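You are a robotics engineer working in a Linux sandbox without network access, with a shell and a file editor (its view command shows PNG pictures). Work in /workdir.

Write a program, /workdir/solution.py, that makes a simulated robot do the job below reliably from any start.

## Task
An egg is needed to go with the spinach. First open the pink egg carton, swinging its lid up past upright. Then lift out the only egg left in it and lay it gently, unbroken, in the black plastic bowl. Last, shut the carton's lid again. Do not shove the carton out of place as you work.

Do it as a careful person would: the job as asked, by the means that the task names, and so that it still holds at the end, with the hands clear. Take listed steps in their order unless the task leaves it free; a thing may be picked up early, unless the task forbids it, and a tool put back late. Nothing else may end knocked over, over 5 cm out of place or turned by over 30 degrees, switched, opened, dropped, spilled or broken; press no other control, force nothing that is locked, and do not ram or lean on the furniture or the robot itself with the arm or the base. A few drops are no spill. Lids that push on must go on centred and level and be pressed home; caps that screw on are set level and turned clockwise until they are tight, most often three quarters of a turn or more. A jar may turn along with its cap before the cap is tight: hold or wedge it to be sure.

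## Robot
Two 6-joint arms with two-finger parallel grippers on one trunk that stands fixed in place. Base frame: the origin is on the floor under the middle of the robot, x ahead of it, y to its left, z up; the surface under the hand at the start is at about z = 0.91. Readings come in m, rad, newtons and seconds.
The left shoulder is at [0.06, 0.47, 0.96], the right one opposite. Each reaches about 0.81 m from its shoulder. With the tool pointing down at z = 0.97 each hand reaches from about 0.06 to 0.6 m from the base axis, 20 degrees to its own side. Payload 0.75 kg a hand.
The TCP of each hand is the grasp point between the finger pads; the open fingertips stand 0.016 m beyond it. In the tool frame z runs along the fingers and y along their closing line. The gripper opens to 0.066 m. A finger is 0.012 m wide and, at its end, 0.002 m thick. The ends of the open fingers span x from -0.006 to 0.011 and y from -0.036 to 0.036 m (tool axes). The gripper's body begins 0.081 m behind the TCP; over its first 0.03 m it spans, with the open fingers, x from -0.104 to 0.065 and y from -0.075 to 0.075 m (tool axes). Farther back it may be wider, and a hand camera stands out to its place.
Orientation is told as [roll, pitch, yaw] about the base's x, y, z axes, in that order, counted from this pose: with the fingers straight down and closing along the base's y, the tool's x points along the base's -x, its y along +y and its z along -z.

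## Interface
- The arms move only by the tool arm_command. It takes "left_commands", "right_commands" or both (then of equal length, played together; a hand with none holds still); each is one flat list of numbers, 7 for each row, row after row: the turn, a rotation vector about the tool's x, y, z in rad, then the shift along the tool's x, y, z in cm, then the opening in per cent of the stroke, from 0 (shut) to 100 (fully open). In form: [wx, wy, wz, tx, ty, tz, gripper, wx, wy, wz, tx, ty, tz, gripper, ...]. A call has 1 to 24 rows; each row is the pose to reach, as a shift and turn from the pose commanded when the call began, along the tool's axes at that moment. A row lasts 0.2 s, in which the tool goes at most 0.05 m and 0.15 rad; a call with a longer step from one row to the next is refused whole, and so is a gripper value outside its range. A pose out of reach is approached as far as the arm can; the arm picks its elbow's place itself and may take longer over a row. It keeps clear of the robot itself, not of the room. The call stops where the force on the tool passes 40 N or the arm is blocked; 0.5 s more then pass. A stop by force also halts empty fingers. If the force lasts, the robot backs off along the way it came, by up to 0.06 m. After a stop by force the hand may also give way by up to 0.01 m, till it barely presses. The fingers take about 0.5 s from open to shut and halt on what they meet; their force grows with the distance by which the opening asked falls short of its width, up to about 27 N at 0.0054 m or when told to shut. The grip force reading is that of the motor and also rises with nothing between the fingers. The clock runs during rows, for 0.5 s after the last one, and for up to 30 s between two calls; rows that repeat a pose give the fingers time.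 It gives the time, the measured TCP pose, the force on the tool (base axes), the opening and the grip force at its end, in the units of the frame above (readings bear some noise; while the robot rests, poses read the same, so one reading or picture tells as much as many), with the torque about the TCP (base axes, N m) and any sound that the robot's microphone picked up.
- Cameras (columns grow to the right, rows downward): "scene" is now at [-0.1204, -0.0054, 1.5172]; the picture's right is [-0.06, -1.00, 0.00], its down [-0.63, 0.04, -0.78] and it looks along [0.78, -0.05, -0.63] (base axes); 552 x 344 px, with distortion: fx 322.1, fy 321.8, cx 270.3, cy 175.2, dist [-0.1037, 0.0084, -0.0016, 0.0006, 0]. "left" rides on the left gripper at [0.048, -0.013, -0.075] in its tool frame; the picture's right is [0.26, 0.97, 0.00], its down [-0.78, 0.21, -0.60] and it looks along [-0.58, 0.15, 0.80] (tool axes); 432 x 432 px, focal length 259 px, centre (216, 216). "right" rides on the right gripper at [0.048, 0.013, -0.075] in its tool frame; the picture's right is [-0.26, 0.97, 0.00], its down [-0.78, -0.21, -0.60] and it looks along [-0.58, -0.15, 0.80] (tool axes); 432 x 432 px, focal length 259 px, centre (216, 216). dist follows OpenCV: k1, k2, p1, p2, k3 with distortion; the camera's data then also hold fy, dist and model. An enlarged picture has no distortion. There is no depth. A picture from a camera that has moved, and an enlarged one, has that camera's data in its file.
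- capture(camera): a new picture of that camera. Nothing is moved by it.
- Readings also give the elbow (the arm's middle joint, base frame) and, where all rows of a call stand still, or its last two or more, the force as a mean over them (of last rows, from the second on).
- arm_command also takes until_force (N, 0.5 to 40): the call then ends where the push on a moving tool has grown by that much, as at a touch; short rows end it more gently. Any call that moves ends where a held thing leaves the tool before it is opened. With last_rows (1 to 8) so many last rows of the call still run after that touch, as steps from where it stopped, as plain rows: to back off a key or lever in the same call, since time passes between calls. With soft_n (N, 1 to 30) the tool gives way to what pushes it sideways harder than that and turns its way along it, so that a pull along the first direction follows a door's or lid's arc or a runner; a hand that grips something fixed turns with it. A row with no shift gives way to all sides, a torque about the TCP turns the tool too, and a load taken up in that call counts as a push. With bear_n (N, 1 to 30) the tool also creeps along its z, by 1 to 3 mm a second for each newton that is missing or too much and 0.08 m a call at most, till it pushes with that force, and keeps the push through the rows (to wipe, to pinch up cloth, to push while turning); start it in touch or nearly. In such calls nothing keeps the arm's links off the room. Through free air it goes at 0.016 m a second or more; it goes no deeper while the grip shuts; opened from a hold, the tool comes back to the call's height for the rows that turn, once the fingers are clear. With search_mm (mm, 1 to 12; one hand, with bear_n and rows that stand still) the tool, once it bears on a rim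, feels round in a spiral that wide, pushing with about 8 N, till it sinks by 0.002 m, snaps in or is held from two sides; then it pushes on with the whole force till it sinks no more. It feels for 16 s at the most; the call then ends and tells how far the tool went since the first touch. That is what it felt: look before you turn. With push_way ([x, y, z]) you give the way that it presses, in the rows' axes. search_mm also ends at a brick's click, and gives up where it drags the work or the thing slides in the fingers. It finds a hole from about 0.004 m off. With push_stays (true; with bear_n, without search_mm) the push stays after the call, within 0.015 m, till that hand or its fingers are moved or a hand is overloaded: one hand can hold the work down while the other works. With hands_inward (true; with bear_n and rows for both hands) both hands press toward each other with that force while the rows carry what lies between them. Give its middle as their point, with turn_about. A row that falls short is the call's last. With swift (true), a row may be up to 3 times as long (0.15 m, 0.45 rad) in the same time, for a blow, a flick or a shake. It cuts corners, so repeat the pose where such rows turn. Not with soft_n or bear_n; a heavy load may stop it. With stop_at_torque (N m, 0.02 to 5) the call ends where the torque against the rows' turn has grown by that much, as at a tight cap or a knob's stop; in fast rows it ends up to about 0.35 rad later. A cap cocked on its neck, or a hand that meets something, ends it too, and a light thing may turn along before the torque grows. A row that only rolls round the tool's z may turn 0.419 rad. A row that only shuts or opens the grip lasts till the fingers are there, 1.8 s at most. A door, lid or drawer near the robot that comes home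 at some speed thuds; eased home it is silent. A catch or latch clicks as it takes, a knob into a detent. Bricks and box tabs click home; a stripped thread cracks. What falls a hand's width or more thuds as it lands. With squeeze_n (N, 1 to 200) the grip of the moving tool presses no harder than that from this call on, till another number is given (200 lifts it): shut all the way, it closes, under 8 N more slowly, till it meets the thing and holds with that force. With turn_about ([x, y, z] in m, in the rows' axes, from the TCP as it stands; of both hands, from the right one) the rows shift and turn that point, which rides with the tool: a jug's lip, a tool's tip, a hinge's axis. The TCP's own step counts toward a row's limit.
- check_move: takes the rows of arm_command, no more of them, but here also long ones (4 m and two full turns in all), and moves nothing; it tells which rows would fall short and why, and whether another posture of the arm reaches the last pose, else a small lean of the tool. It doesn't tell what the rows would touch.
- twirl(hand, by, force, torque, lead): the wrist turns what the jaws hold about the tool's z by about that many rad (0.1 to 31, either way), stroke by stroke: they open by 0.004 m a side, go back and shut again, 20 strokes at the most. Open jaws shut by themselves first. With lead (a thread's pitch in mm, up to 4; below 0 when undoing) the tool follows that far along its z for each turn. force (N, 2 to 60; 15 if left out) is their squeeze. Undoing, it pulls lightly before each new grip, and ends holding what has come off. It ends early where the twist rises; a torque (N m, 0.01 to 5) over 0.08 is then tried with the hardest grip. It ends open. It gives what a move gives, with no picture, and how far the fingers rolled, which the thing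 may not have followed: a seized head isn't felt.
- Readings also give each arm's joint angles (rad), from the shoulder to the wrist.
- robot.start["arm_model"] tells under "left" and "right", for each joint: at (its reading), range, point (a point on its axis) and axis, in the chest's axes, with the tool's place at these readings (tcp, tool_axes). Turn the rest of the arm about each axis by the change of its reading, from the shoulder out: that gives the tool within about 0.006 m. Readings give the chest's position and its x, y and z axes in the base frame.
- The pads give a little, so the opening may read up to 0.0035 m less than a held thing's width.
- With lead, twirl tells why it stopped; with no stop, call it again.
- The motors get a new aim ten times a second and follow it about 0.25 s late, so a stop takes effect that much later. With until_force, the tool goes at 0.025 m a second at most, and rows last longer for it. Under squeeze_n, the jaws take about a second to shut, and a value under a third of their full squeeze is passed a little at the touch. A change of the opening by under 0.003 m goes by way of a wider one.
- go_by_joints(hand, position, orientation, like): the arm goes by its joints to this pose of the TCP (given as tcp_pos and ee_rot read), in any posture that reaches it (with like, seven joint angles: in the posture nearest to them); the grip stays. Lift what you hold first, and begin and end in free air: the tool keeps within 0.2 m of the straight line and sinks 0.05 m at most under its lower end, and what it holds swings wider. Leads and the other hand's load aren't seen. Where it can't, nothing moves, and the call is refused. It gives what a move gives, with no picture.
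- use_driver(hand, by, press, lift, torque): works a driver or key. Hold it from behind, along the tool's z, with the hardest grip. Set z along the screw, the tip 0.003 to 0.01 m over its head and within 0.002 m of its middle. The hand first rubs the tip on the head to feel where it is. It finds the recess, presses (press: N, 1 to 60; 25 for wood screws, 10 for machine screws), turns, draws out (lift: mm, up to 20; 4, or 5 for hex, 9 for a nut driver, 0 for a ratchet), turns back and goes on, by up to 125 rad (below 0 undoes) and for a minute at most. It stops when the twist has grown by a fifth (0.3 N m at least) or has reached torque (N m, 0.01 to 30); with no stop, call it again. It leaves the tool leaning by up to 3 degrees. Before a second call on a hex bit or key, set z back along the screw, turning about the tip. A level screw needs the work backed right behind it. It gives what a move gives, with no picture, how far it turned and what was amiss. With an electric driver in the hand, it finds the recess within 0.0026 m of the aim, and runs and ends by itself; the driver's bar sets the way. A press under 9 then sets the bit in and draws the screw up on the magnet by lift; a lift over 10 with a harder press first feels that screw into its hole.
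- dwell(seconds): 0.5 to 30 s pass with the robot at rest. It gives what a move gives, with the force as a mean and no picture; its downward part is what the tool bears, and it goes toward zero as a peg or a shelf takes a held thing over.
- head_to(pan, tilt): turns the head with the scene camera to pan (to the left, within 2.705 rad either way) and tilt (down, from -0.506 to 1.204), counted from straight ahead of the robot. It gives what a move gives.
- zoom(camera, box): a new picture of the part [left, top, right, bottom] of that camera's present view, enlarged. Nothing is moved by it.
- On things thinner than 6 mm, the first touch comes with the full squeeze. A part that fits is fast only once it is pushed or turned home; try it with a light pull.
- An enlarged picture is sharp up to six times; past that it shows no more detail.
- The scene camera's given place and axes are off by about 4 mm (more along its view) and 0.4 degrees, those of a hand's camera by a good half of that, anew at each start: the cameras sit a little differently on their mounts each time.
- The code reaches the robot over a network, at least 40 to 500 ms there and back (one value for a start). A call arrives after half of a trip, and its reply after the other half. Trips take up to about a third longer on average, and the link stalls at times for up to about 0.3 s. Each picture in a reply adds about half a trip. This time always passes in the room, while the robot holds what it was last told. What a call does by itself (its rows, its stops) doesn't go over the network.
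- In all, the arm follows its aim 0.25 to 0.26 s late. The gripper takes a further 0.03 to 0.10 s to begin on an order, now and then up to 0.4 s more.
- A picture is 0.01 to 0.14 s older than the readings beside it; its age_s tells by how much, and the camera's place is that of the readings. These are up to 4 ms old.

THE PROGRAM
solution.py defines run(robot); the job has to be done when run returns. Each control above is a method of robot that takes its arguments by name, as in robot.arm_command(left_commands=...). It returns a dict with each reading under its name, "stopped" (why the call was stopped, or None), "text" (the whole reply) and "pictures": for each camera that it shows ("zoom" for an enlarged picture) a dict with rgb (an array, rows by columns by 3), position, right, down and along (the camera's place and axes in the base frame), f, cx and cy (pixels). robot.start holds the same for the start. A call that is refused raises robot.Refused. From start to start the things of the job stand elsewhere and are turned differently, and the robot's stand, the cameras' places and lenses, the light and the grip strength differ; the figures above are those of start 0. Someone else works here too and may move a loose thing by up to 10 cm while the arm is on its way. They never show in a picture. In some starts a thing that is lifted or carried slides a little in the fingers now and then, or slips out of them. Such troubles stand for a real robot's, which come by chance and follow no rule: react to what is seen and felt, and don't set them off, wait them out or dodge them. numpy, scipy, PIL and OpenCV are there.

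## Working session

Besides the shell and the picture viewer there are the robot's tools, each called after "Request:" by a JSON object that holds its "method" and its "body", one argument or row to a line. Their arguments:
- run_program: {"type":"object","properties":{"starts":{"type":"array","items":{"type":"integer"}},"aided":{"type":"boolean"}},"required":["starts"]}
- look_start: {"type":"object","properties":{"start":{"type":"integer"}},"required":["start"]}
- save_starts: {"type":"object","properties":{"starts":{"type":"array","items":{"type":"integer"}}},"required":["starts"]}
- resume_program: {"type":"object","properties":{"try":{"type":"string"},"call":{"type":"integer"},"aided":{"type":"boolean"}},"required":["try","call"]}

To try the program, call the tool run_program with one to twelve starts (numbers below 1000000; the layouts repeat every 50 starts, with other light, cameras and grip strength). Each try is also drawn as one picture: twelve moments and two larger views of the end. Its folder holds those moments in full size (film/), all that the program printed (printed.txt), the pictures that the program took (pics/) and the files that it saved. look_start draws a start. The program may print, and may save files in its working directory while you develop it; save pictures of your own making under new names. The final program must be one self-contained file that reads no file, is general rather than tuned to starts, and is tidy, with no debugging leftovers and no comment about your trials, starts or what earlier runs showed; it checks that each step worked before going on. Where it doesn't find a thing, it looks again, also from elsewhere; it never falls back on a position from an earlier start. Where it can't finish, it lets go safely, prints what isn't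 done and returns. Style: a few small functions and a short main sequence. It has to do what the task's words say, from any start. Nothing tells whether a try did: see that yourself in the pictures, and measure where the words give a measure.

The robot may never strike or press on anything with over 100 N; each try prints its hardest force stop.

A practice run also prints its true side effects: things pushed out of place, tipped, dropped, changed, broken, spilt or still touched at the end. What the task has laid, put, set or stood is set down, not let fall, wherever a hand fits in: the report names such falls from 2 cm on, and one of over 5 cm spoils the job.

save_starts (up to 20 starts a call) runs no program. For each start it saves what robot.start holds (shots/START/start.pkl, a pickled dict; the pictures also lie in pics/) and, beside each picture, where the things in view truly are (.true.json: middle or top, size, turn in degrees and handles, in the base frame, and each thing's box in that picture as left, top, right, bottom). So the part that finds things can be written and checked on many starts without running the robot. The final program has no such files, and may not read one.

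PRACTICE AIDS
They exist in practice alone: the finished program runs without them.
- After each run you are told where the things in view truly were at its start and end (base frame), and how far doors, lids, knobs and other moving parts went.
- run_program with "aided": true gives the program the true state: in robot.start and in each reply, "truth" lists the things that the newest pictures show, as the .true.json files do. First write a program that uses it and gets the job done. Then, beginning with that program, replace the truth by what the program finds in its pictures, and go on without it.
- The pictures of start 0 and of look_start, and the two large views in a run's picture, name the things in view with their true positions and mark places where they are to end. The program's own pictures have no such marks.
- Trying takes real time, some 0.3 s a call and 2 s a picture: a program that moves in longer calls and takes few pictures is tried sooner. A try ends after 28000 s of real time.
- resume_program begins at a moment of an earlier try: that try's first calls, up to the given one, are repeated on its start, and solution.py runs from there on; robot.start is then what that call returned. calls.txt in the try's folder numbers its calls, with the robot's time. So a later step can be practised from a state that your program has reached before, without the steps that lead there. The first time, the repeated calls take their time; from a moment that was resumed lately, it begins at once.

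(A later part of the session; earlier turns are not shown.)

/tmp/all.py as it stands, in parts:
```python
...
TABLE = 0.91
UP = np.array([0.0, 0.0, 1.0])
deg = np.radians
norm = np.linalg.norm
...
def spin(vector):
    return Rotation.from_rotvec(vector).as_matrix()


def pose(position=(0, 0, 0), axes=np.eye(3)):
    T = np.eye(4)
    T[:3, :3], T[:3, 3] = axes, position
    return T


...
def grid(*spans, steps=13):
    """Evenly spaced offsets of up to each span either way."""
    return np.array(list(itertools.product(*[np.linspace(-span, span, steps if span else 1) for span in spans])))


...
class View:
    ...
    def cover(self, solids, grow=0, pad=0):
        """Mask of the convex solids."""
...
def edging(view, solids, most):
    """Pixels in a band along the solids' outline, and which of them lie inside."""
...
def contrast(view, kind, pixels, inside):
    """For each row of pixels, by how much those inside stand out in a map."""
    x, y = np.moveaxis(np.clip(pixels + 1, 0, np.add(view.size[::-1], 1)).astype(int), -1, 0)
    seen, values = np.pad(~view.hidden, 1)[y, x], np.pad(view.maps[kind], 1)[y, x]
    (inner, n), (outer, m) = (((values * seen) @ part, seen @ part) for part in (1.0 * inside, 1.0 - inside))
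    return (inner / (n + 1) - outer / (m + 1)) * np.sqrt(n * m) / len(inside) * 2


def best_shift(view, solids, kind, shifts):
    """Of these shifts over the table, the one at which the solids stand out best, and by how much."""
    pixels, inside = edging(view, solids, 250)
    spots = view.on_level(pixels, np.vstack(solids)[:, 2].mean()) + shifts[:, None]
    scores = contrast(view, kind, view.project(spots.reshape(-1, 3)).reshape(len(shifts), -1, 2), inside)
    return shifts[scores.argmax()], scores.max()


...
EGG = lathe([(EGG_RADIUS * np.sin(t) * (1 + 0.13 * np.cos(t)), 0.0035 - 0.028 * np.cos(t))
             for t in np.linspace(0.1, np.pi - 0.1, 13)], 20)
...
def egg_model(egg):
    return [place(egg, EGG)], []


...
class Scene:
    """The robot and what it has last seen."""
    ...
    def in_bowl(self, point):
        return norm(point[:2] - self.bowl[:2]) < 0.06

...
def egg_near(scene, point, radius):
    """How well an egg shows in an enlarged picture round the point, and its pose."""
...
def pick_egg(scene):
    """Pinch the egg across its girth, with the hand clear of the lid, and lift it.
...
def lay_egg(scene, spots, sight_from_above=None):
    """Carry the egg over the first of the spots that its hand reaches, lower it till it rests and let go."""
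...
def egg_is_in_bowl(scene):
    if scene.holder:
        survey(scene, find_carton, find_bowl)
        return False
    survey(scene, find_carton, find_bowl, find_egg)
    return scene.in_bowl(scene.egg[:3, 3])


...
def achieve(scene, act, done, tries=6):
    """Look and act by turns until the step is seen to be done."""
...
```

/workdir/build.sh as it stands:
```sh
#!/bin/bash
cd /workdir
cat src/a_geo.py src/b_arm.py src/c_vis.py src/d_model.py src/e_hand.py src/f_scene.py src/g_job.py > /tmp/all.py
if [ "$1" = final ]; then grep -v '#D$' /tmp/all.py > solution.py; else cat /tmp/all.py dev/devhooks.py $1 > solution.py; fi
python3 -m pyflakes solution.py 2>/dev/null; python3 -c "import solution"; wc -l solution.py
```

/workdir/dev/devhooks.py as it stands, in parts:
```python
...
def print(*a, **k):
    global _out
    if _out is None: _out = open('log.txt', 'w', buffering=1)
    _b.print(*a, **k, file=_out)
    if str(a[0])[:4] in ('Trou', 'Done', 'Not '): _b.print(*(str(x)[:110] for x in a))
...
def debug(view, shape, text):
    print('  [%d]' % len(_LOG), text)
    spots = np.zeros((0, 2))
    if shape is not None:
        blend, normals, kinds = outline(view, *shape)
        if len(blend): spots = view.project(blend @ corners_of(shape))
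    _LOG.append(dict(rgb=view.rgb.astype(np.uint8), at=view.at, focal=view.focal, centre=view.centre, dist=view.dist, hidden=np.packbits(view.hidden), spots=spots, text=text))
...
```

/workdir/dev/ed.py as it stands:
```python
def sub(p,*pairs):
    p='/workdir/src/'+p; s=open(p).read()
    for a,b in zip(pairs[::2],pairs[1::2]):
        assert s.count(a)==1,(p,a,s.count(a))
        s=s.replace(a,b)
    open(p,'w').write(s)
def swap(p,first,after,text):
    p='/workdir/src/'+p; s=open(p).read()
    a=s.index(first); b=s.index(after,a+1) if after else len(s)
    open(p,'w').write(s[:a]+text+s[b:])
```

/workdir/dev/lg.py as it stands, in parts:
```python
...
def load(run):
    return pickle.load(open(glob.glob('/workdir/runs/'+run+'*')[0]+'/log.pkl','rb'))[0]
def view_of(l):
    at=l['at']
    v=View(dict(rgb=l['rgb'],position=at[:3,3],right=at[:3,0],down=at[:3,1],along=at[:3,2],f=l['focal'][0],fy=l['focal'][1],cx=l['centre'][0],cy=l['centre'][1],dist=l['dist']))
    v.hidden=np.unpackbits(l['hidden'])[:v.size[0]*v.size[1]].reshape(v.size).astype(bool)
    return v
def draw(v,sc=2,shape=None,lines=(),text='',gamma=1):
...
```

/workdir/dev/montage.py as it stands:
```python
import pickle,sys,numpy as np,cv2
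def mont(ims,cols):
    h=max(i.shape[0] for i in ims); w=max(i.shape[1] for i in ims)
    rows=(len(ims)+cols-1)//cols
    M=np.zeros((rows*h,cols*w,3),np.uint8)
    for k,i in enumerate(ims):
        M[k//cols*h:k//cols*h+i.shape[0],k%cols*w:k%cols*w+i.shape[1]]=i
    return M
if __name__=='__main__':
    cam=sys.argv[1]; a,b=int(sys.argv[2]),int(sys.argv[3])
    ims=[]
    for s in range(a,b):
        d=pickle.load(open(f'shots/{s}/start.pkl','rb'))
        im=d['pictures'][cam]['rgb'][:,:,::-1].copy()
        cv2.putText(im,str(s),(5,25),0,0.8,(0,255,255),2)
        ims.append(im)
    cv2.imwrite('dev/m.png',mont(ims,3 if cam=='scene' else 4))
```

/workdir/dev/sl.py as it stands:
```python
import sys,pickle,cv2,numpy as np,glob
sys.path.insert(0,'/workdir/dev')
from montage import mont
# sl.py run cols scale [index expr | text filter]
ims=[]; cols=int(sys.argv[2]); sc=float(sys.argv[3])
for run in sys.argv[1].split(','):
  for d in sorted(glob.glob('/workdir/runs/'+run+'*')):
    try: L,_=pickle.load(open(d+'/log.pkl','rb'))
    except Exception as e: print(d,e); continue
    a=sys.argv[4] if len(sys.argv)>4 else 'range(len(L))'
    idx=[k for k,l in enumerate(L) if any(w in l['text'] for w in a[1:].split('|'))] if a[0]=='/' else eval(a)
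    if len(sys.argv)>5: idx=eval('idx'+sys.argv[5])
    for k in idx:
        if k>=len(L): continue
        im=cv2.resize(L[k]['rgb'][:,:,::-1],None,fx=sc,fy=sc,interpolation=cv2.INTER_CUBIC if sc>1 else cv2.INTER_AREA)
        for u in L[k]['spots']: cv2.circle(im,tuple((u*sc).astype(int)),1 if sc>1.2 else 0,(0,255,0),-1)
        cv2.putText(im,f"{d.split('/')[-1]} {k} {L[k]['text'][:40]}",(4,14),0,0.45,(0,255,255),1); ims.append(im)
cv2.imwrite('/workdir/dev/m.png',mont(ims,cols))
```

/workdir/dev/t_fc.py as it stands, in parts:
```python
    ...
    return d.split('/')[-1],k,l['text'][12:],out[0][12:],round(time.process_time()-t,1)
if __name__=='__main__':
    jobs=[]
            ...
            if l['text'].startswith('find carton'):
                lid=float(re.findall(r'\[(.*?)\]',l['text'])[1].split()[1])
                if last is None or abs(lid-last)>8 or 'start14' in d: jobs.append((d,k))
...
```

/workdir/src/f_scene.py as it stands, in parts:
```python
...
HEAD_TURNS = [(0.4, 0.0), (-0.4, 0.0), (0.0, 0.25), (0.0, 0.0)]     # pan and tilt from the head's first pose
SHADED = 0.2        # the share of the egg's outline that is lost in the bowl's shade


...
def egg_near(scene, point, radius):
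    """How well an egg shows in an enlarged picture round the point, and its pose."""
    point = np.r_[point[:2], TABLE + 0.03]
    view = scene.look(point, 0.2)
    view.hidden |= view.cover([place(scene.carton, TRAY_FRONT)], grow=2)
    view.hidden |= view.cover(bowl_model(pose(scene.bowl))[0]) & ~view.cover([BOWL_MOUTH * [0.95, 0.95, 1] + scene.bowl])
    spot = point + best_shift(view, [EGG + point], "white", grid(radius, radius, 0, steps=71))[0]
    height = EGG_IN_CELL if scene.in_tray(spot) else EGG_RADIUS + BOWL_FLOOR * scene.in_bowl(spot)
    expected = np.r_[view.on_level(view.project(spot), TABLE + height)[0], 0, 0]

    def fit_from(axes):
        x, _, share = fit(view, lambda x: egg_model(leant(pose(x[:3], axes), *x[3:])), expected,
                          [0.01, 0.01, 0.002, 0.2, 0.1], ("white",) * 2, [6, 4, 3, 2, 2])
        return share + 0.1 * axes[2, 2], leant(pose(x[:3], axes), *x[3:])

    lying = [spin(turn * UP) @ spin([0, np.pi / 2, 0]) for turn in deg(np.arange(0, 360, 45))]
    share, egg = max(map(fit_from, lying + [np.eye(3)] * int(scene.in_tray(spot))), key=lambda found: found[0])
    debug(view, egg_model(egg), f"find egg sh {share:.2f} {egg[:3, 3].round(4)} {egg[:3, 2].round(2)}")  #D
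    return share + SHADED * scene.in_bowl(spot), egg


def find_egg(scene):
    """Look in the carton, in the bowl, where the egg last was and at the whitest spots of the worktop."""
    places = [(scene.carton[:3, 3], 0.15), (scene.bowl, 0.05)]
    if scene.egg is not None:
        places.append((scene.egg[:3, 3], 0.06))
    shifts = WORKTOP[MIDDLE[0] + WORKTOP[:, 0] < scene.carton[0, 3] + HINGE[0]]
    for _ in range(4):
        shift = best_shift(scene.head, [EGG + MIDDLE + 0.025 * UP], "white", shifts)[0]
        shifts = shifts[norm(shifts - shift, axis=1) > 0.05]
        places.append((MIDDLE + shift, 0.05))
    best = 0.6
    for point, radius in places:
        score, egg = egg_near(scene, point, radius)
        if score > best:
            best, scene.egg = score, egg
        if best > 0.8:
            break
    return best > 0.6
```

```bash
cd /workdir && python3 dev/su.py 021; for d in runs/021*; do echo $d; grep -v '^        ~' $d/log.txt | grep -A6 'bowl [lr]' | cut -c1-200 | sed 's/| lid.*egg/egg/'; done; python3 dev/sl.py 021 5 0.8 '/bowl l|bowl r'
```

```text
021_start1 | ct open+1,+0 grip+2,+0 grip+2,+0 pinc-1,-1 turn-5,+3 pres-4,+3 | lid 103.1 105.9 63.1 -0.0 | gap 0.0407 0.041 | F14 str0.527 | ease r0.31 r0.39 r0.52 l0.81 r0.26 r0.35 | c0.75 | e0.84 | b0.88 | fc0.90 fb0.80 fe1.10/0.42/0.76 | lay 0.934@110
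021_start10 | ct open+0,+0 grip+2,+2 pinc-1,+2 turn-2,+3 pres-1,+1 | lid 102.6 106.4 64.6 -0.0 | gap 0.0393 | F27 str0.540 | ease r0.58 l0.46 l0.75 r0.62 r0.57 | c0.76 | e0.94 | b0.88 | fc0.85 fb0.67 fe1.10/0.38/0.79 | lay 0.942@20
021_start15 | ct open+0,+0 grip+1,+1 grip+1,+0 pinc-3,+1 turn-6,+4 pres-6,+4 | lid 105.4 109.8 61.9 -0.0 | gap 0.0407 0.0411 | F16 str0.503 | ease r0.34 r0.65 r0.57 r0.57 l0.81 r0.34 r0.26 | c0.80 | e0.77 | b0.98 | fc0.80 fb0.80 fe1.06/0.26/0.65 | lay 0.934@112
021_start17 | ct open+1,+0 grip+2,+1 grip+1,-1 pinc-3,-1 turn-5,+0 pres-7,+0 | lid 104.1 106.9 58.5 -0.0 | gap 0.0392 0.0423 | F29 str0.561 | ease r0.31 r0.31 r0.44 l0.35 r0.22 r0.33 | c0.83 | e0.91 | b0.78 | fc0.89 fb0.72 fe1.10/0.51/0.93 | lay 0.936@98
021_start2 | ct open+1,+0 grip+2,+0 pinc+0,+0 turn-1,-4 pres+0,-4 | lid 102.4 107.5 64.7 -0.0 | gap 0.0405 | F24 str0.557 | ease r0.6 l0.25 l0.77 r0.59 r0.63 | c0.76 | e1.00 | b0.92 | fc0.86 fb0.76 fe1.10/0.24/0.42/0.59/0.58/0.29/0.44/0.33 | lay 0.942@15
runs/021_start1
  [13] bowl left sh 0.88 r [-0.1  0.8 -0.9] t [-5.   0.6 -4.5] ex [] sd [1.1 1.2 1. ]
     carried l t 139.6 [0.3566 0.1402 0.9786] j5 1.19 str 0.466 F 6 gap 0.041 7.5 egg [0.36, 0.135, 0.972] 110 
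     carried l t 141.3 [0.3574 0.138  0.9526] j5 1.12 str 0.457 F 6 gap 0.041 7.4 egg [0.361, 0.133, 0.947] 110 
     carried l t 143.2 [0.3557 0.1374 0.94  ] j5 1.07 str 0.45 F 9 gap 0.041 7.2 egg [0.359, 0.133, 0.934] 110 
     released l t 144.7 [0.3548 0.1371 0.9394] j5 1.06 str 0.449 F 4 gap 0.0528 0.0 egg [0.357, 0.142, 0.934] 91 
  [14] find carton sh 0.92 [ 0.4995 -0.1681] [  0.5 105.6] -0.0005
  [15] find bowl sh 0.82 [0.76, 0.27, 0.38, 0.29] [0.3542 0.1395]
runs/021_start10
  [11] bowl left sh 0.88 r [-1.4  0.4  0.7] t [ 8.9  4.3 -2.7] ex [] sd [1.9 1.8 0.9]
     carried l t 101.0 [0.4068 0.3771 0.9953] j5 1.14 str 0.39 F 7 gap 0.0388 6.6 egg [0.386, 0.38, 0.983] 20 
     carried l t 102.8 [0.4074 0.3775 0.9715] j5 1.07 str 0.378 F 7 gap 0.0388 7.1 egg [0.386, 0.38, 0.958] 20 
     carried l t 105.0 [0.4067 0.3762 0.9549] j5 1.01 str 0.368 F 5 gap 0.0388 6.2 egg [0.385, 0.379, 0.942] 20 
     released l t 107.1 [0.4067 0.3762 0.9549] j5 1.01 str 0.368 F 2 gap 0.0506 0.0 egg [0.383, 0.373, 0.941] 20 
  [12] find carton sh 0.97 [ 0.4686 -0.015 ] [  0.9 104.8] -0.0005
  [13] find bowl sh 0.73 [0.31, 0.31, 0.13, 0.76] [0.3995 0.3803]
runs/021_start15
  [16] bowl left sh 0.98 r [-2.8  2.6  0.5] t [-14.5   3.6 -11.4] ex [] sd [1.  1.4 1.1]
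     carried l t 207.8 [0.3937 0.1725 0.9804] j5 1.24 str 0.478 F 8 gap 0.0411 6.8 egg [0.401, 0.173, 0.974] 113 
     carried l t 209.7 [0.391  0.1683 0.9555] j5 1.16 str 0.467 F 7 gap 0.0411 6.2 egg [0.398, 0.168, 0.948] 113 
     carried l t 211.8 [0.3927 0.1685 0.9421] j5 1.11 str 0.461 F 8 gap 0.0411 6.6 egg [0.4, 0.169, 0.934] 112 
     released l t 213.4 [0.3931 0.1694 0.9409] j5 1.11 str 0.461 F 5 gap 0.0533 0.1 egg [0.398, 0.179, 0.934] 91 
  [17] find carton sh 0.82 [ 0.4959 -0.2229] [  0.4 108.4] -0.0001
  [18] find bowl sh 0.84 [0.72, 0.25, 0.31, 0.31] [0.3908 0.1713]
runs/021_start17
  [13] bowl left sh 0.78 r [-0.6 -1.1  2.5] t [-3.9  2.3 -7.5] ex [] sd [1.1 0.9 0.5]
     carried l t 141.5 [0.5308 0.156  0.9801] j5 1.15 str 0.542 F 8 gap 0.0423 7.5 egg [0.534, 0.157, 0.977] 98 
     carried l t 143.2 [0.5321 0.1571 0.9521] j5 1.08 str 0.533 F 8 gap 0.0423 7.0 egg [0.535, 0.158, 0.949] 98 
     carried l t 145.1 [0.5326 0.1559 0.9402] j5 1.04 str 0.529 F 8 gap 0.0423 8.1 egg [0.536, 0.157, 0.936] 98 
     released l t 147.0 [0.5322 0.1562 0.9395] j5 1.04 str 0.529 F 2 gap 0.0545 0.0 egg [0.533, 0.162, 0.935] 88 
  [14] find carton sh 0.93 [ 0.5986 -0.1732] [  0.5 106.3] -0.0005
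  [15] find bowl sh 0.75 [0.65, 0.33, 0.28, 0.22] [0.5304 0.1574]
runs/021_start2
  [11] bowl left sh 0.92 r [-0.9  0.8  0.9] t [ 3.   6.  -0.2] ex [] sd [1.6 1.8 0.9]
     carried l t 108.2 [0.3902 0.3667 0.9944] j5 1.15 str 0.383 F 5 gap 0.0405 8.8 egg [0.38, 0.365, 0.979] 15 
     carried l t 110.2 [0.3911 0.3664 0.9675] j5 1.07 str 0.37 F 6 gap 0.0405 8.9 egg [0.38, 0.365, 0.953] 15 
     carried l t 112.2 [0.3908 0.3654 0.9574] j5 1.02 str 0.363 F 6 gap 0.0405 9.0 egg [0.38, 0.364, 0.942] 15 
     released l t 115.0 [0.3908 0.3653 0.9572] j5 1.02 str 0.363 F 3 gap 0.0523 0.1 egg [0.413, 0.352, 0.934] 95 
  [12] find carton sh 0.98 [ 0.4582 -0.0202] [  0.8 105.1] -0.0005
  [13] find bowl sh 0.77 [0.33, 0.24, 0.72, 0.31] [0.388 0.365]
```

View /workdir/dev/m.png

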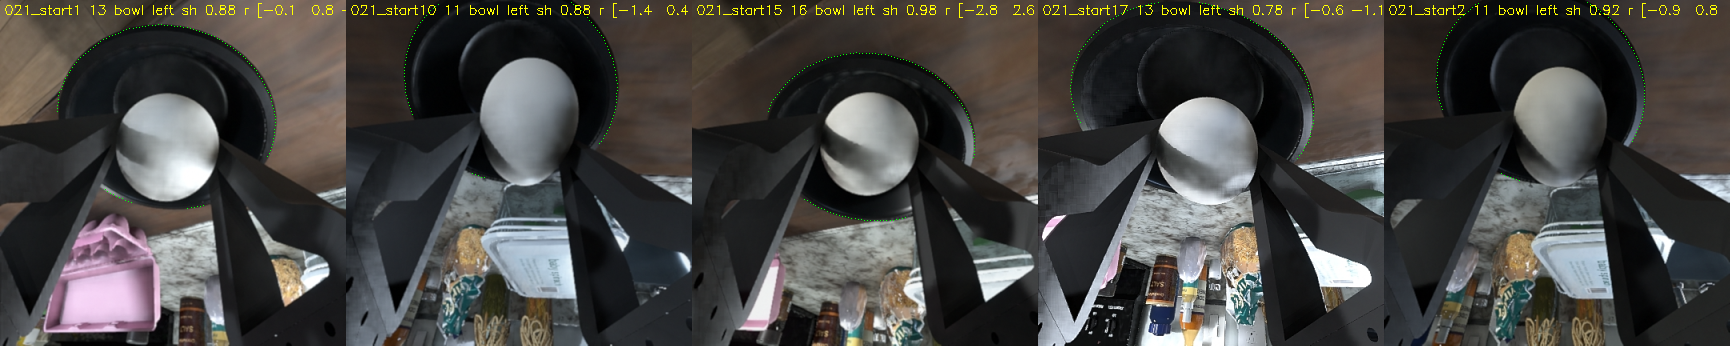

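```bash
cd /workdir && python3 dev/sl.py 021_start2,021_start15 4 0.8 '/find egg' '[1:]'
```

```text
(no output)
```

View /workdir/dev/m.png

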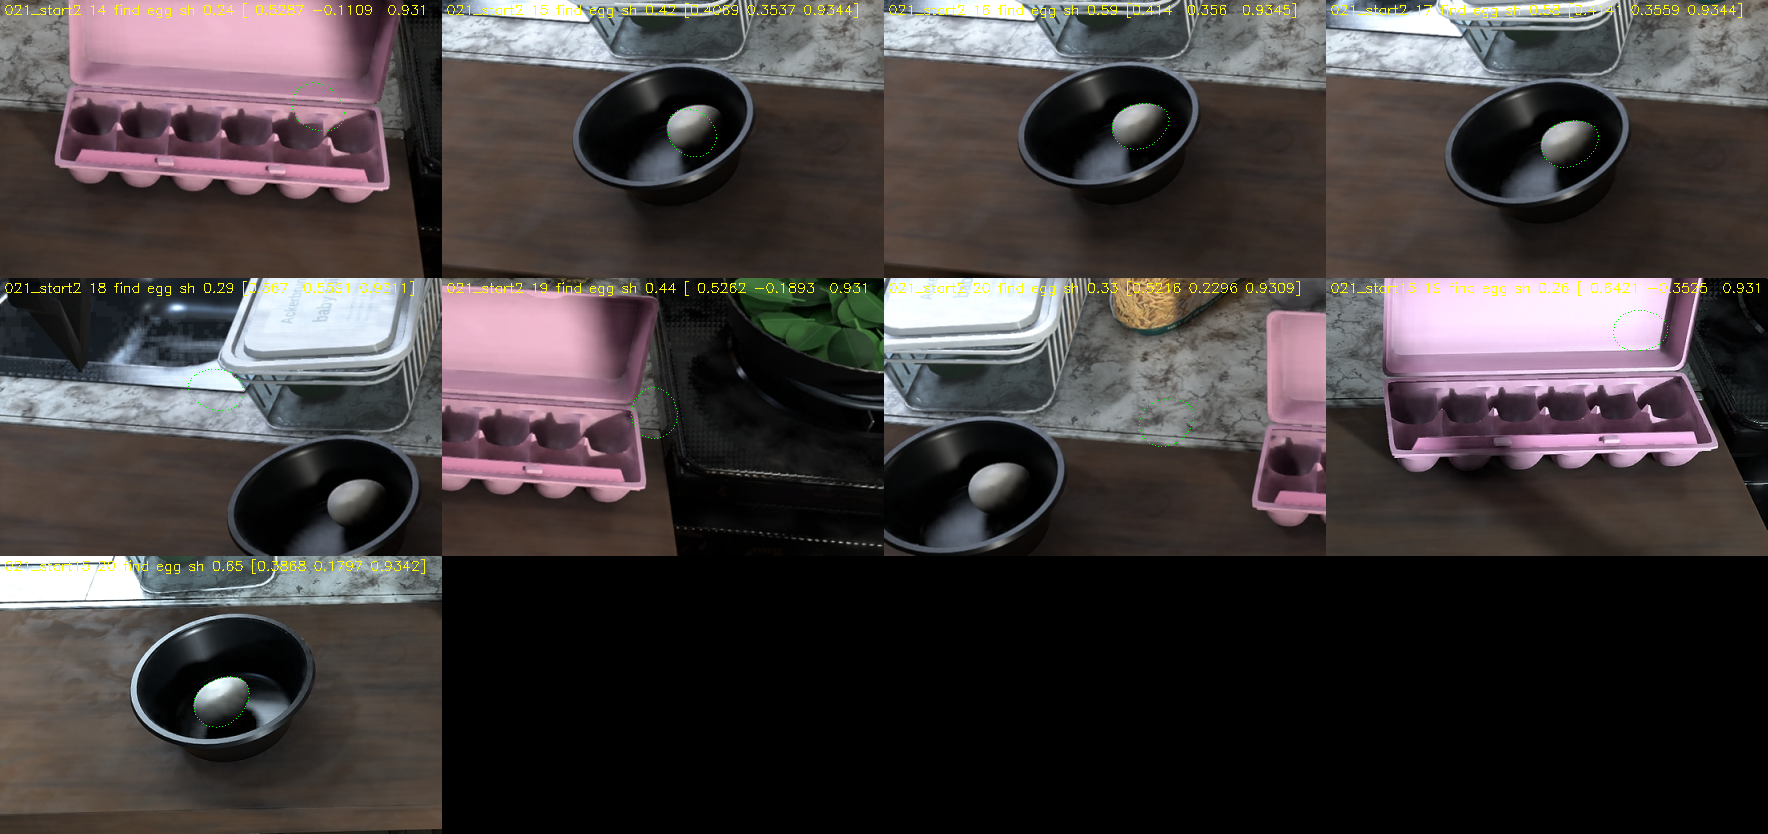

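```bash
cd /workdir && cat > dev/t_eb.py <<'EOF'
import sys,glob,pickle,re,time
sys.path.insert(0,'/workdir/dev')
from lg import *
from multiprocessing import Pool
nums=lambda t:[np.array(x.replace(',',' ').split(),float) for x in re.findall(r'\[(.*?)\]',t)]
def one(d):
    L=pickle.load(open(d+'/log.pkl','rb'))[0]
    B=[l for l in L if l['text'].startswith('find bowl') and float(l['text'].split()[3])>.45]
    c=nums(L[0]['text']); res=[]
    for l in (B[0],B[-1]):
        v=view_of(l); s=Scene.__new__(Scene); s.look=lambda *a:v
        s.carton=pose([*c[0],TABLE],spin(deg(c[1][0])*UP)); s.bowl=np.r_[nums(l['text'])[1],TABLE]
        S.debug=lambda *a:None
        sc,egg=egg_near(s,s.bowl,0.05)
        res.append(round(sc,2)); res.append(round(best_shift(v,[EGG+s.bowl+.03*UP],'white',grid(.05,.05,0,steps=41))[1],3))
    return d.split('/')[-1][2:],*res
if __name__=='__main__':
    D=sum((sorted(glob.glob('/workdir/runs/'+r+'*')) for r in sys.argv[1].split(',')),[])
    with Pool(2) as p:
        for r in p.imap(one,D): print(*r,end=' | ')
EOF
OMP_NUM_THREADS=1 python3 dev/t_eb.py 018,019,020,021
```

```text
8_start13 0.64 0.023 1.01 0.096 | 8_start4 0.66 0.029 1.07 0.133 | 8_start8 0.61 0.03 1.05 0.094 | 9_start11 0.73 0.048 0.91 0.092 | 9_start14 0.32 0.025 0.96 0.147 | 9_start3 0.56 0.027 1.13 0.093 | 9_start6 0.66 0.037 1.01 0.08 | 9_start7 0.47 0.025 1.1 0.118 | 9_start9 0.56 0.05 1.05 0.12 | 0_start0 0.5 0.022 1.1 0.105 | 0_start15 0.95 0.041 0.47 0.043 | 0_start16 0.5 0.021 1.15 0.11 | 0_start17 0.38 0.019 1.09 0.108 | 0_start18 0.83 0.032 1.0 0.09 | 0_start19 0.68 0.043 1.08 0.114 | 1_start1 0.77 0.061 0.91 0.115 | 1_start10 0.36 0.034 0.98 0.117 | 1_start15 0.85 0.041 0.8 0.095 | 1_start17 0.62 0.023 1.08 0.102 | 1_start2 0.62 0.034 0.75 0.093 | 
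```

```bash
cd /workdir && cat > dev/t_eb2.py <<'EOF'
import sys,glob,pickle,re,time
sys.path.insert(0,'/workdir/dev')
from lg import *
from multiprocessing import Pool
nums=lambda t:[np.array(x.replace(',',' ').split(),float) for x in re.findall(r'\[(.*?)\]',t)]
def one(d):
    L=pickle.load(open(d+'/log.pkl','rb'))[0]; res=[]
    B=[l for l in L if l['text'].startswith('find bowl') and float(l['text'].split()[3])>.45]
    E=[l for l in L if l['text'].startswith('find egg')]
    c=nums(L[0]['text']); S.debug=lambda *a:None
    def ev(kind,l,bowl,p,r):
        v=view_of(l); s=Scene.__new__(Scene); s.look=lambda *a:v
        s.carton=pose([*c[0],TABLE],spin(deg(c[1][0])*UP)); s.bowl=np.r_[nums(bowl['text'])[1],TABLE]
        sc,egg=egg_near(s,s.bowl if p is None else p,r)
        px,ins=edging(v,egg_model(egg)[0],250); m=v.cover(egg_model(egg)[0])&~v.hidden
        g=v.rgb[...,1]
        res.append((kind,d.split('/')[-1],sc,sc-S.__dict__.get('SHADED',0)*s.in_bowl(egg[:3,3]),float(contrast(v,'white',px,ins)),np.percentile(g[m],75) if m.any() else 0,np.percentile(g,90)))
    ev('empty',B[0],B[0],None,.05)
    if 'start15' not in d or '021' in d: ev('bowl',B[-1],B[-1],None,.05)
    ev('tray',E[0],B[0],np.r_[c[0],0],.15)
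    if len(E)>1: ev('notray',E[1],B[-1],np.r_[c[0],0],.15)
    for l in E[5:]: ev('other',l,B[-1],nums(l['text'])[0],.02)
    return res
if __name__=='__main__':
    D=sum((sorted(glob.glob('/workdir/runs/'+r+'*')) for r in sys.argv[1].split(',')),[])
    with Pool(2) as p: R=sum(p.map(one,D),[])
    for k in ('empty','bowl','tray','notray','other'):
        print(k,' '.join(f'{r[3]:.2f}/{r[4]*1000:.0f}/{r[5]:.0f}' if len(sys.argv)<3 else f'{r[2]:.2f}' for r in sorted(R,key=lambda r:r[2]) if r[0]==k))
EOF
OMP_NUM_THREADS=1 python3 dev/t_eb2.py 018,019,020,021
```

```text
empty 0.32/13/63 0.36/36/80 0.18/16/39 0.27/25/88 0.30/18/57 0.30/19/32 0.36/19/40 0.36/44/104 0.41/23/75 0.42/17/58 0.42/20/109 0.44/13/64 0.46/17/79 0.46/27/61 0.48/28/79 0.53/44/129 0.57/61/146 0.63/42/93 0.65/32/169 0.75/25/168
bowl 0.55/131/154 0.60/150/177 0.71/179/192 0.71/133/179 0.76/179/200 0.78/115/192 0.80/131/129 0.81/135/173 0.81/128/137 0.85/151/168 0.85/176/185 0.87/172/185 0.88/174/179 0.88/139/144 0.89/132/145 0.90/183/210 0.90/156/166 0.93/139/165 0.95/167/170
tray 1.06/166/248 1.10/170/206 1.10/172/206 1.10/163/207 1.10/173/198 1.10/178/229 1.10/150/205 1.10/134/118 1.10/128/138 1.10/179/201 1.10/158/184 1.10/162/248 1.10/167/210 1.10/174/208 1.10/177/197 1.10/156/160 1.10/158/161 1.10/191/247 1.10/166/207 1.10/161/211
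notray 0.18/85/198 0.19/31/174 0.19/54/230 0.19/42/167 0.20/76/240 0.21/51/162 0.23/54/206 0.25/53/176 0.26/61/180 0.27/64/171 0.29/29/135 0.32/33/113 0.34/55/137 0.37/11/138 0.37/47/173 0.38/59/125 0.41/50/161 0.44/53/139 0.46/42/138
other 0.29/41/246 0.35/36/148 0.42/77/99
```

```bash
cd /workdir && python3 - <<'EOF'
import sys; sys.path.insert(0,'dev')
from ed import *
sub('f_scene.py','''SHADED = 0.2        # the share of the egg's outline that is lost in the bowl's shade
''','''EGG_SEEN = 0.05     # the least score of an egg; a highlight in the bowl stays below it
''','''    """How well an egg shows in an enlarged picture round the point, and its pose."""''',
'''    """The best egg round the point in an enlarged picture: its score (outline times contrast) and its pose."""''',
'''    debug(view, egg_model(egg), f"find egg sh {share:.2f} {egg[:3, 3].round(4)} {egg[:3, 2].round(2)}")  #D
    return share + SHADED * scene.in_bowl(spot), egg
''','''    score = share * contrast(view, "white", *edging(view, egg_model(egg)[0], 250))
    debug(view, egg_model(egg), f"find egg sh {score * 10:.2f} {egg[:3, 3].round(4)} {egg[:3, 2].round(2)}")  #D
    return score, egg
''','    best = 0.6\n','    best = EGG_SEEN\n','        if best > 0.8:','        if best > 1.6 * EGG_SEEN:','    return best > 0.6','    return best > EGG_SEEN')
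EOF
cat > dev/tbl.py <<'EOF'
def main(robot):
    scene = Scene(robot)
    rng = np.random.default_rng(int(robot.start['pictures']['scene']['rgb'].sum()))
    achieve(scene, open_lid, lid_is_open)
    egg_is_in_bowl(scene); pick_egg(scene)
    side = scene.holder.sign
    spots = [np.array([scene.carton[0, 3] - rng.uniform(.09, .17), rng.uniform(-.1, .3) * side, TABLE]) for _ in range(30)]
    lay_egg(scene, [s for s in spots if norm(s - scene.bowl) > .14])
    print('PUT DOWN')
    ok = achieve(scene, move_egg, egg_is_in_bowl, 4)
    print('Done' if ok else 'Not done')
EOF
./build.sh dev/tbl.py
```

```text
1124 solution.py
```

Request:
{"method": "run_program", "body": {
  "starts": [58,63,67,65],
  "aided": true
}}

```text
start 58: the program ran to its end; ended at 186 s after 103 calls; force stops 0; side effects: none; picture: runs/022_start58/film.png
truly, at the start (base frame, m): egg carton lid middle [0.653, -0.22, 0.979], turned to 6.8 degrees (shut 0.0, open 165.0); black plastic bowl middle [0.5, 0.108, 0.939], turned -2.0 degrees; egg carton middle [0.65, -0.22, 0.93], turned -90.0 degrees
truly, at the end (base frame, m): egg carton lid middle [0.741, -0.218, 0.995], turned to 106.1 degrees (shut 0.0, open 165.0); egg middle [0.492, 0.12, 0.934], turned -18.0 degrees; black plastic bowl middle [0.5, 0.111, 0.939], turned 0.0 degrees
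truly, parts that move: egg carton lid turns from 0 (shut) to 165 (open) degrees: 6.8 at the start, 6.8 to 106.1 on the way, 106.1 at the end; seasoning jar flip lid turns from 0 (shut) to 150 (open) degrees: -0 at the start, -0 to -0 on the way, -0 at the end
Done

start 63: the program ran to its end; ended at 207 s after 102 calls; force stops 0; side effects: none; picture: runs/022_start63/film.png
truly, at the start (base frame, m): egg carton lid middle [0.603, -0.17, 0.979], turned to 6.8 degrees (shut 0.0, open 165.0); black plastic bowl middle [0.539, 0.202, 0.939], turned 101.0 degrees; egg carton middle [0.6, -0.17, 0.93], turned -90.0 degrees
truly, at the end (base frame, m): egg carton lid middle [0.69, -0.171, 0.995], turned to 105.2 degrees (shut 0.0, open 165.0); egg middle [0.522, 0.205, 0.934], turned -19.0 degrees; black plastic bowl middle [0.539, 0.202, 0.939], turned 101.0 degrees
truly, parts that move: egg carton lid turns from 0 (shut) to 165 (open) degrees: 6.8 at the start, 6.8 to 105.2 on the way, 105.2 at the end; seasoning jar flip lid turns from 0 (shut) to 150 (open) degrees: -0 at the start, -0 to -0 on the way, -0 at the end
Done

start 67: the program crashed; ended at 81 s after 42 calls; force stops 0; side effects: none; picture: runs/022_start67/film.png
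truly, at the start (base frame, m): egg carton lid middle [0.603, -0.17, 0.979], turned to 6.8 degrees (shut 0.0, open 165.0); black plastic bowl middle [0.532, 0.157, 0.939], turned -105.0 degrees; egg carton middle [0.6, -0.17, 0.93], turned -90.0 degrees
truly, at the end (base frame, m): egg carton lid middle [0.692, -0.172, 0.996], turned to 104.1 degrees (shut 0.0, open 165.0); egg middle [0.58, -0.149, 0.945], turned -136.0 degrees; black plastic bowl middle [0.532, 0.157, 0.939], turned -105.0 degrees; egg carton middle [0.604, -0.172, 0.93], turned -89.0 degrees; spinach leaf middle [0.768, -0.465, 0.975], turned 104.0 degrees; spinach leaf middle [0.743, -0.48, 0.977], turned -42.0 degrees; seasoning jar flip lid middle [0.929, -0.27, 1.04], turned to -0.0 degrees (shut 0.0, open 150.0); seasoning jar middle [0.93, -0.27, 0.973], turned -90.0 degrees; spinach leaf middle [0.807, -0.453, 0.973], turned 84.0 degrees; crumpled clear bag middle [0.937, -0.028, 0.951]; spinach leaf middle [0.814, -0.456, 0.979], turned 80.0 degrees; spinach leaf middle [0.722, -0.517, 0.979], turned 10.0 degrees; spinach leaf middle [0.729, -0.531, 0.98], turned -169.0 degrees; spinach leaf middle [0.853, -0.465, 0.978], turned 36.0 degrees; spinach leaf middle [0.816, -0.504, 0.973], turned 89.0 degrees; frying pan middle [0.724, -0.548, 0.979], turned -78.0 degrees
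truly, parts that move: egg carton lid turns from 0 (shut) to 165 (open) degrees: 6.8 at the start, 6.8 to 104.1 on the way, 104.1 at the end; seasoning jar flip lid turns from 0 (shut) to 150 (open) degrees: -0 at the start, -0 to -0 on the way, -0 at the end
Traceback (most recent call last):
  File "solution.py", line 1112, in run
    try: main(robot)
         ~~~~^^^^^^^
  File "solution.py", line 1118, in main
    egg_is_in_bowl(scene); pick_egg(scene)
                           ~~~~~~~~^^^^^^^
  File "solution.py", line 932, in pick_egg
    return carry(scene, lifted, speed=0.008)
  File "solution.py", line 896, in carry
    raise Trouble("the egg slipped out of the fingers")
<run_path>.Trouble: the egg slipped out of the fingers

start 65: the program crashed; ended at 189 s after 145 calls; force stops 0; side effects: none; picture: runs/022_start65/film.png
truly, at the start (base frame, m): egg carton lid middle [0.503, -0.22, 0.979], turned to 6.8 degrees (shut 0.0, open 165.0); black plastic bowl middle [0.397, 0.172, 0.939], turned 94.0 degrees; egg carton middle [0.5, -0.22, 0.93], turned -90.0 degrees
truly, at the end (base frame, m): egg carton lid middle [0.503, -0.22, 0.979], turned to 6.8 degrees (shut 0.0, open 165.0); egg middle [0.476, -0.196, 0.945], turned -140.0 degrees; black plastic bowl middle [0.397, 0.172, 0.939], turned 94.0 degrees; spinach leaf middle [0.622, -0.567, 0.979], turned 10.0 degrees; spinach leaf middle [0.629, -0.58, 0.98], turned -169.0 degrees; spinach leaf middle [0.639, -0.54, 0.971], turned -47.0 degrees; spinach leaf middle [0.643, -0.529, 0.977], turned -42.0 degrees; egg carton middle [0.5, -0.22, 0.93], turned -90.0 degrees; spinach leaf middle [0.63, -0.612, 0.974], turned -140.0 degrees; spinach leaf middle [0.667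, -0.508, 0.973], turned 107.0 degrees; spinach leaf middle [0.668, -0.515, 0.975], turned 104.0 degrees; spinach leaf middle [0.642, -0.624, 0.967], turned -154.0 degrees; spinach leaf middle [0.654, -0.64, 0.972], turned -126.0 degrees; spinach leaf middle [0.679, -0.564, 0.971], turned -22.0 degrees; spinach leaf middle [0.662, -0.636, 0.973], turned -133.0 degrees; spinach leaf middle [0.686, -0.597, 0.982], turned 121.0 degrees
truly, parts that move: egg carton lid turns from 0 (shut) to 165 (open) degrees: 6.8 at the start, 6.8 to 6.8 on the way, 6.8 at the end
Trouble: cannot find the carton
Trouble: cannot find the carton
Trouble: cannot find the carton
Trouble: cannot find the carton
Trouble: cannot find the carton
Trouble: cannot find the carton
Trouble: cannot find the carton
Traceback (most recent call last):
  File "solution.py", line 1112, in run
    try: main(robot)
         ~~~~^^^^^^^
  File "solution.py", line 1118, in main
    egg_is_in_bowl(scene); pick_egg(scene)
    ~~~~~~~~~~~~~~^^^^^^^
  File "solution.py", line 1022, in egg_is_in_bowl
    survey(scene, find_carton, find_bowl, find_egg)
    ~~~~~~^^^^^^^^^^^^^^^^^^^^^^^^^^^^^^^^^^^^^^^^^
  File "solution.py", line 1010, in survey
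    scene.find(*finders)
    ~~~~~~~~~~^^^^^^^^^^
  File "solution.py", line 607, in find
    raise Trouble(f"cannot {finder.__name__.replace('_', ' the ')}")
<run_path>.Trouble: cannot find the carton
```

```bash
cd /workdir && tail -n 22 runs/022_start67/log.txt | cut -c1-230; head -5 runs/022_start65/log.txt; python3 - <<'EOF'
import sys; sys.path.insert(0,'/workdir/dev')
from lg import *
import glob
L=load('022_start65'); ims=[]
f=sorted(glob.glob('/workdir/runs/022_start65/pics/*scene.png'))[0]
ims.append(cv2.imread(f))
for l in L[:1]:
    v=view_of(l); im=draw(v,1)
    for u in l['spots']: cv2.circle(im,tuple(u.astype(int)),0,(0,255,0),-1)
    ims+= [im, cv2.cvtColor(np.clip(v.maps['pink']*600+100,0,255).astype(np.uint8),cv2.COLOR_GRAY2BGR)]
L=load('022_start67')
for l in L[-3:]:
    im=draw(view_of(l),1)
    for u in l['spots']: cv2.circle(im,tuple(u.astype(int)),0,(0,255,0),-1)
    ims.append(im)
cv2.imwrite('/workdir/dev/m.png',mont(ims,3))
EOF
```

```text
        ~ 30.8 0.0025 err [-0.4 -1.6 -2.1] rot [0.3 0.4 0.1] lead [  0  13 -17   8   4 -12] dq [ 4  3 -8  1  9 -7]
        ~ 31.9 0.0025 err [ 0.3  1.2 -0.6] rot [-0.1  0.2 -0.3] lead [ 1  7 -5 -8  1  3] dq [ -3  -5   9 -15  -5  13]
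     inserted r t 31.9 [ 0.5562 -0.1866  0.992 ] j5 0.7 str 0.436 F 10 gap 0.0661 0.0 | lid 6.8 ct [0.6, -0.17, 0.93] -90.0 egg [0.576, -0.146, 0.945] 1 
        ~ 40.3 0.003 err [-0.2 -0.4 -2.6] rot [ 0.2  0.6 -0.4] lead [ -3   5  -4 -28  -8  18] dq [ -1  -4   5 -20  -8  12]
     opened r t 40.3 [ 0.6928 -0.1873  1.0493] j5 0.59 str 0.545 F 24 gap 0.0661 0.0 | lid 103.4 ct [0.601, -0.17, 0.93] -90.0 egg [0.577, -0.146, 0.945] 2 
        ~ 42.2 None err [  1.1  -0.6 -14.1] rot [-0.8  0.9 -0. ] lead [  4 -30  -1 -10   4   3] dq [  2 -17 -10  10   2 -10]
  [4] find carton sh 0.89 [ 0.6036 -0.1708] [  0.8 105.5] -0.0006
  [5] find carton sh 0.91 [ 0.6037 -0.1709] [  0.8 105.7] -0.0004
  [6] find bowl sh 0.75 [0.66, 0.37, 0.08, 0.38] [0.5338 0.1585]
  [7] find egg sh 1.83 [ 0.5793 -0.1468  0.9416] [0.01 0.01 1.  ]
   plan pick up the egg right 0.29 [ 0.575 -0.148  1.015] [ 0.55  0.16 -0.82]
  [8] carton right sh 0.88 r [-0.   0.5  0.2] t [-1. -1. -1.] ex [105.9] sd [0.7 1.6 0.9]
        ~ 60.4 None err [ 2.3  1.1 -4.7] rot [-0.4  0.4 -0.2] lead [  3 -43  22  -7 -15   6] dq [  0 -19  19   2 -11  -1]
  [9] egg right sh 1.00 r [ 0.1  0.  -0. ] t [-1.1  0.2  2.3] ex [-0.8 -0. ] sd [5.8 4.2 4.2]
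        ~ 64.0 0.003 err [-1.8  1.2 -2. ] rot [ 0.4  0.2 -0.1] lead [-4 11  1 -3 -2 -2] dq [ -1   4 -13  -7  10  -5]
  [10] egg right sh 1.00 r [-0.1  0.1  0.1] t [-1.8 -0.  -1. ] ex [0.4 0.4] sd [3.7 2.3 1.7]
        ~ 67.4 0.002 err [ 1.1 -0.1 -0.7] rot [-0.3 -0.2  0.2] lead [-3  5 -1 -8 -6  1] dq [ 0 -4  5  5 -1  3]
        ~ 71.0 None err [ 1.  -1.5  3.6] rot [ 0.7 -0.2 -0.4] lead [ 2 15 -8 -6 -1  3] dq [ 5  8 -4 -6  5 -2]
      tip-egg [ 3.7 -0.5  2.7]
     gripped r t 77.9 [ 0.5794 -0.1483  0.9598] j5 1.1 str 0.561 F 10 gap 0.0442 5.5 | lid 103.8 ct [0.602, -0.168, 0.93] -90.0 egg [0.578, -0.145, 0.945] 3 
        ~ 81.0 None err [ 0.3 -1.8 -1.3] rot [-0.2 -0.  -0.2] lead [  4 -34   1  -4  -1   2] dq [ 1  1 -5  5  2 -4]
     carried r t 81.0 [ 0.5757 -0.1497  1.0137] j5 0.98 str 0.546 F 22 gap 0.0099 0.0 | lid 104.1 ct [0.604, -0.172, 0.93] -89.0 egg [0.58, -0.149, 0.945] 3 
  [0] find carton sh 0.27 [ 0.5041 -0.1211] [0.4 6.4] 0.0074
  [1] find carton sh 0.39 [ 0.5065 -0.1706] [0.6 6.8] 0.0047
  [2] find carton sh 0.33 [ 0.5049 -0.1688] [0.6 6.6] 0.0032
  [3] find carton sh 0.37 [ 0.5061 -0.1693] [0.4 6.9] 0.0043
  [4] find carton sh 0.36 [ 0.51   -0.1783] [0.6 6. ] -0.0057
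```

View /workdir/dev/m.png

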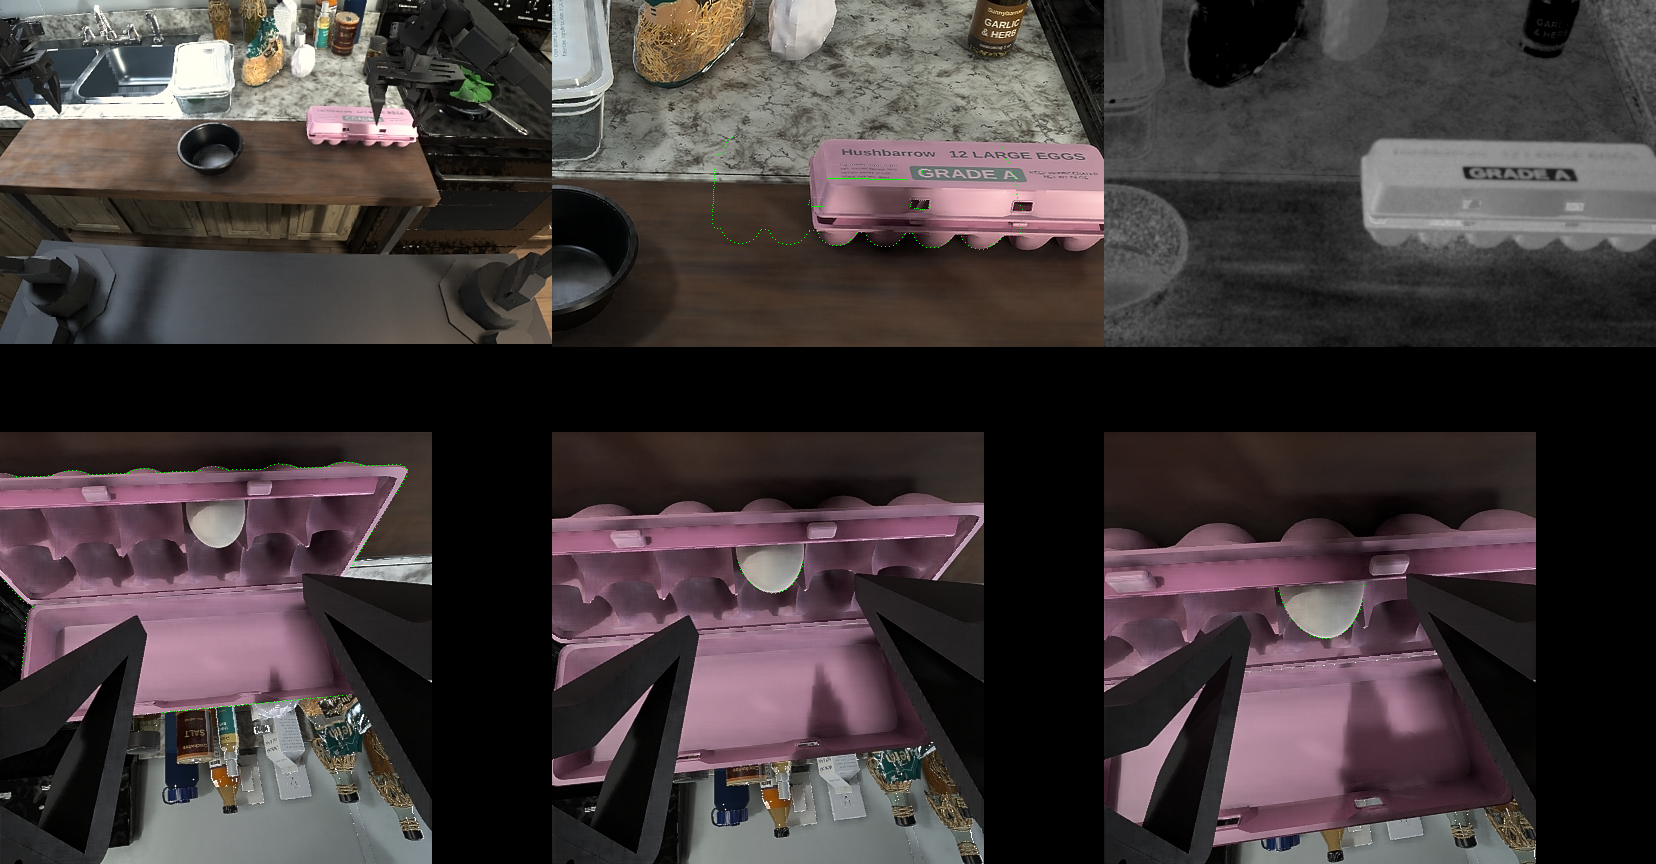

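Request:
{"method": "save_starts", "body": {
  "starts": [65,100,101,102,103,104,105,106,107,108,109,110,111,112,113,114,115,116,117,118]
}}

```text
shots/65: start.pkl, pics/000_scene.true.json, pics/000_right.true.json, pics/000_left.true.json
shots/100: start.pkl, pics/000_scene.true.json, pics/000_right.true.json, pics/000_left.true.json
shots/101: start.pkl, pics/000_scene.true.json, pics/000_right.true.json, pics/000_left.true.json
shots/102: start.pkl, pics/000_scene.true.json, pics/000_right.true.json, pics/000_left.true.json
shots/103: start.pkl, pics/000_scene.true.json, pics/000_right.true.json, pics/000_left.true.json
shots/104: start.pkl, pics/000_scene.true.json, pics/000_right.true.json, pics/000_left.true.json
shots/105: start.pkl, pics/000_scene.true.json, pics/000_right.true.json, pics/000_left.true.json
shots/106: start.pkl, pics/000_scene.true.json, pics/000_right.true.json, pics/000_left.true.json
shots/107: start.pkl, pics/000_scene.true.json, pics/000_right.true.json, pics/000_left.true.json
shots/108: start.pkl, pics/000_scene.true.json, pics/000_right.true.json, pics/000_left.true.json
shots/109: start.pkl, pics/000_scene.true.json, pics/000_right.true.json, pics/000_left.true.json
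shots/110: start.pkl, pics/000_scene.true.json, pics/000_right.true.json, pics/000_left.true.json
shots/111: start.pkl, pics/000_scene.true.json, pics/000_right.true.json, pics/000_left.true.json
shots/112: start.pkl, pics/000_scene.true.json, pics/000_right.true.json, pics/000_left.true.json
shots/113: start.pkl, pics/000_scene.true.json, pics/000_right.true.json, pics/000_left.true.json
shots/114: start.pkl, pics/000_scene.true.json, pics/000_right.true.json, pics/000_left.true.json
shots/115: start.pkl, pics/000_scene.true.json, pics/000_right.true.json, pics/000_left.true.json
shots/116: start.pkl, pics/000_scene.true.json, pics/000_right.true.json, pics/000_left.true.json
shots/117: start.pkl, pics/000_scene.true.json, pics/000_right.true.json, pics/000_left.true.json
shots/118: start.pkl, pics/000_scene.true.json, pics/000_right.true.json, pics/000_left.true.json
```

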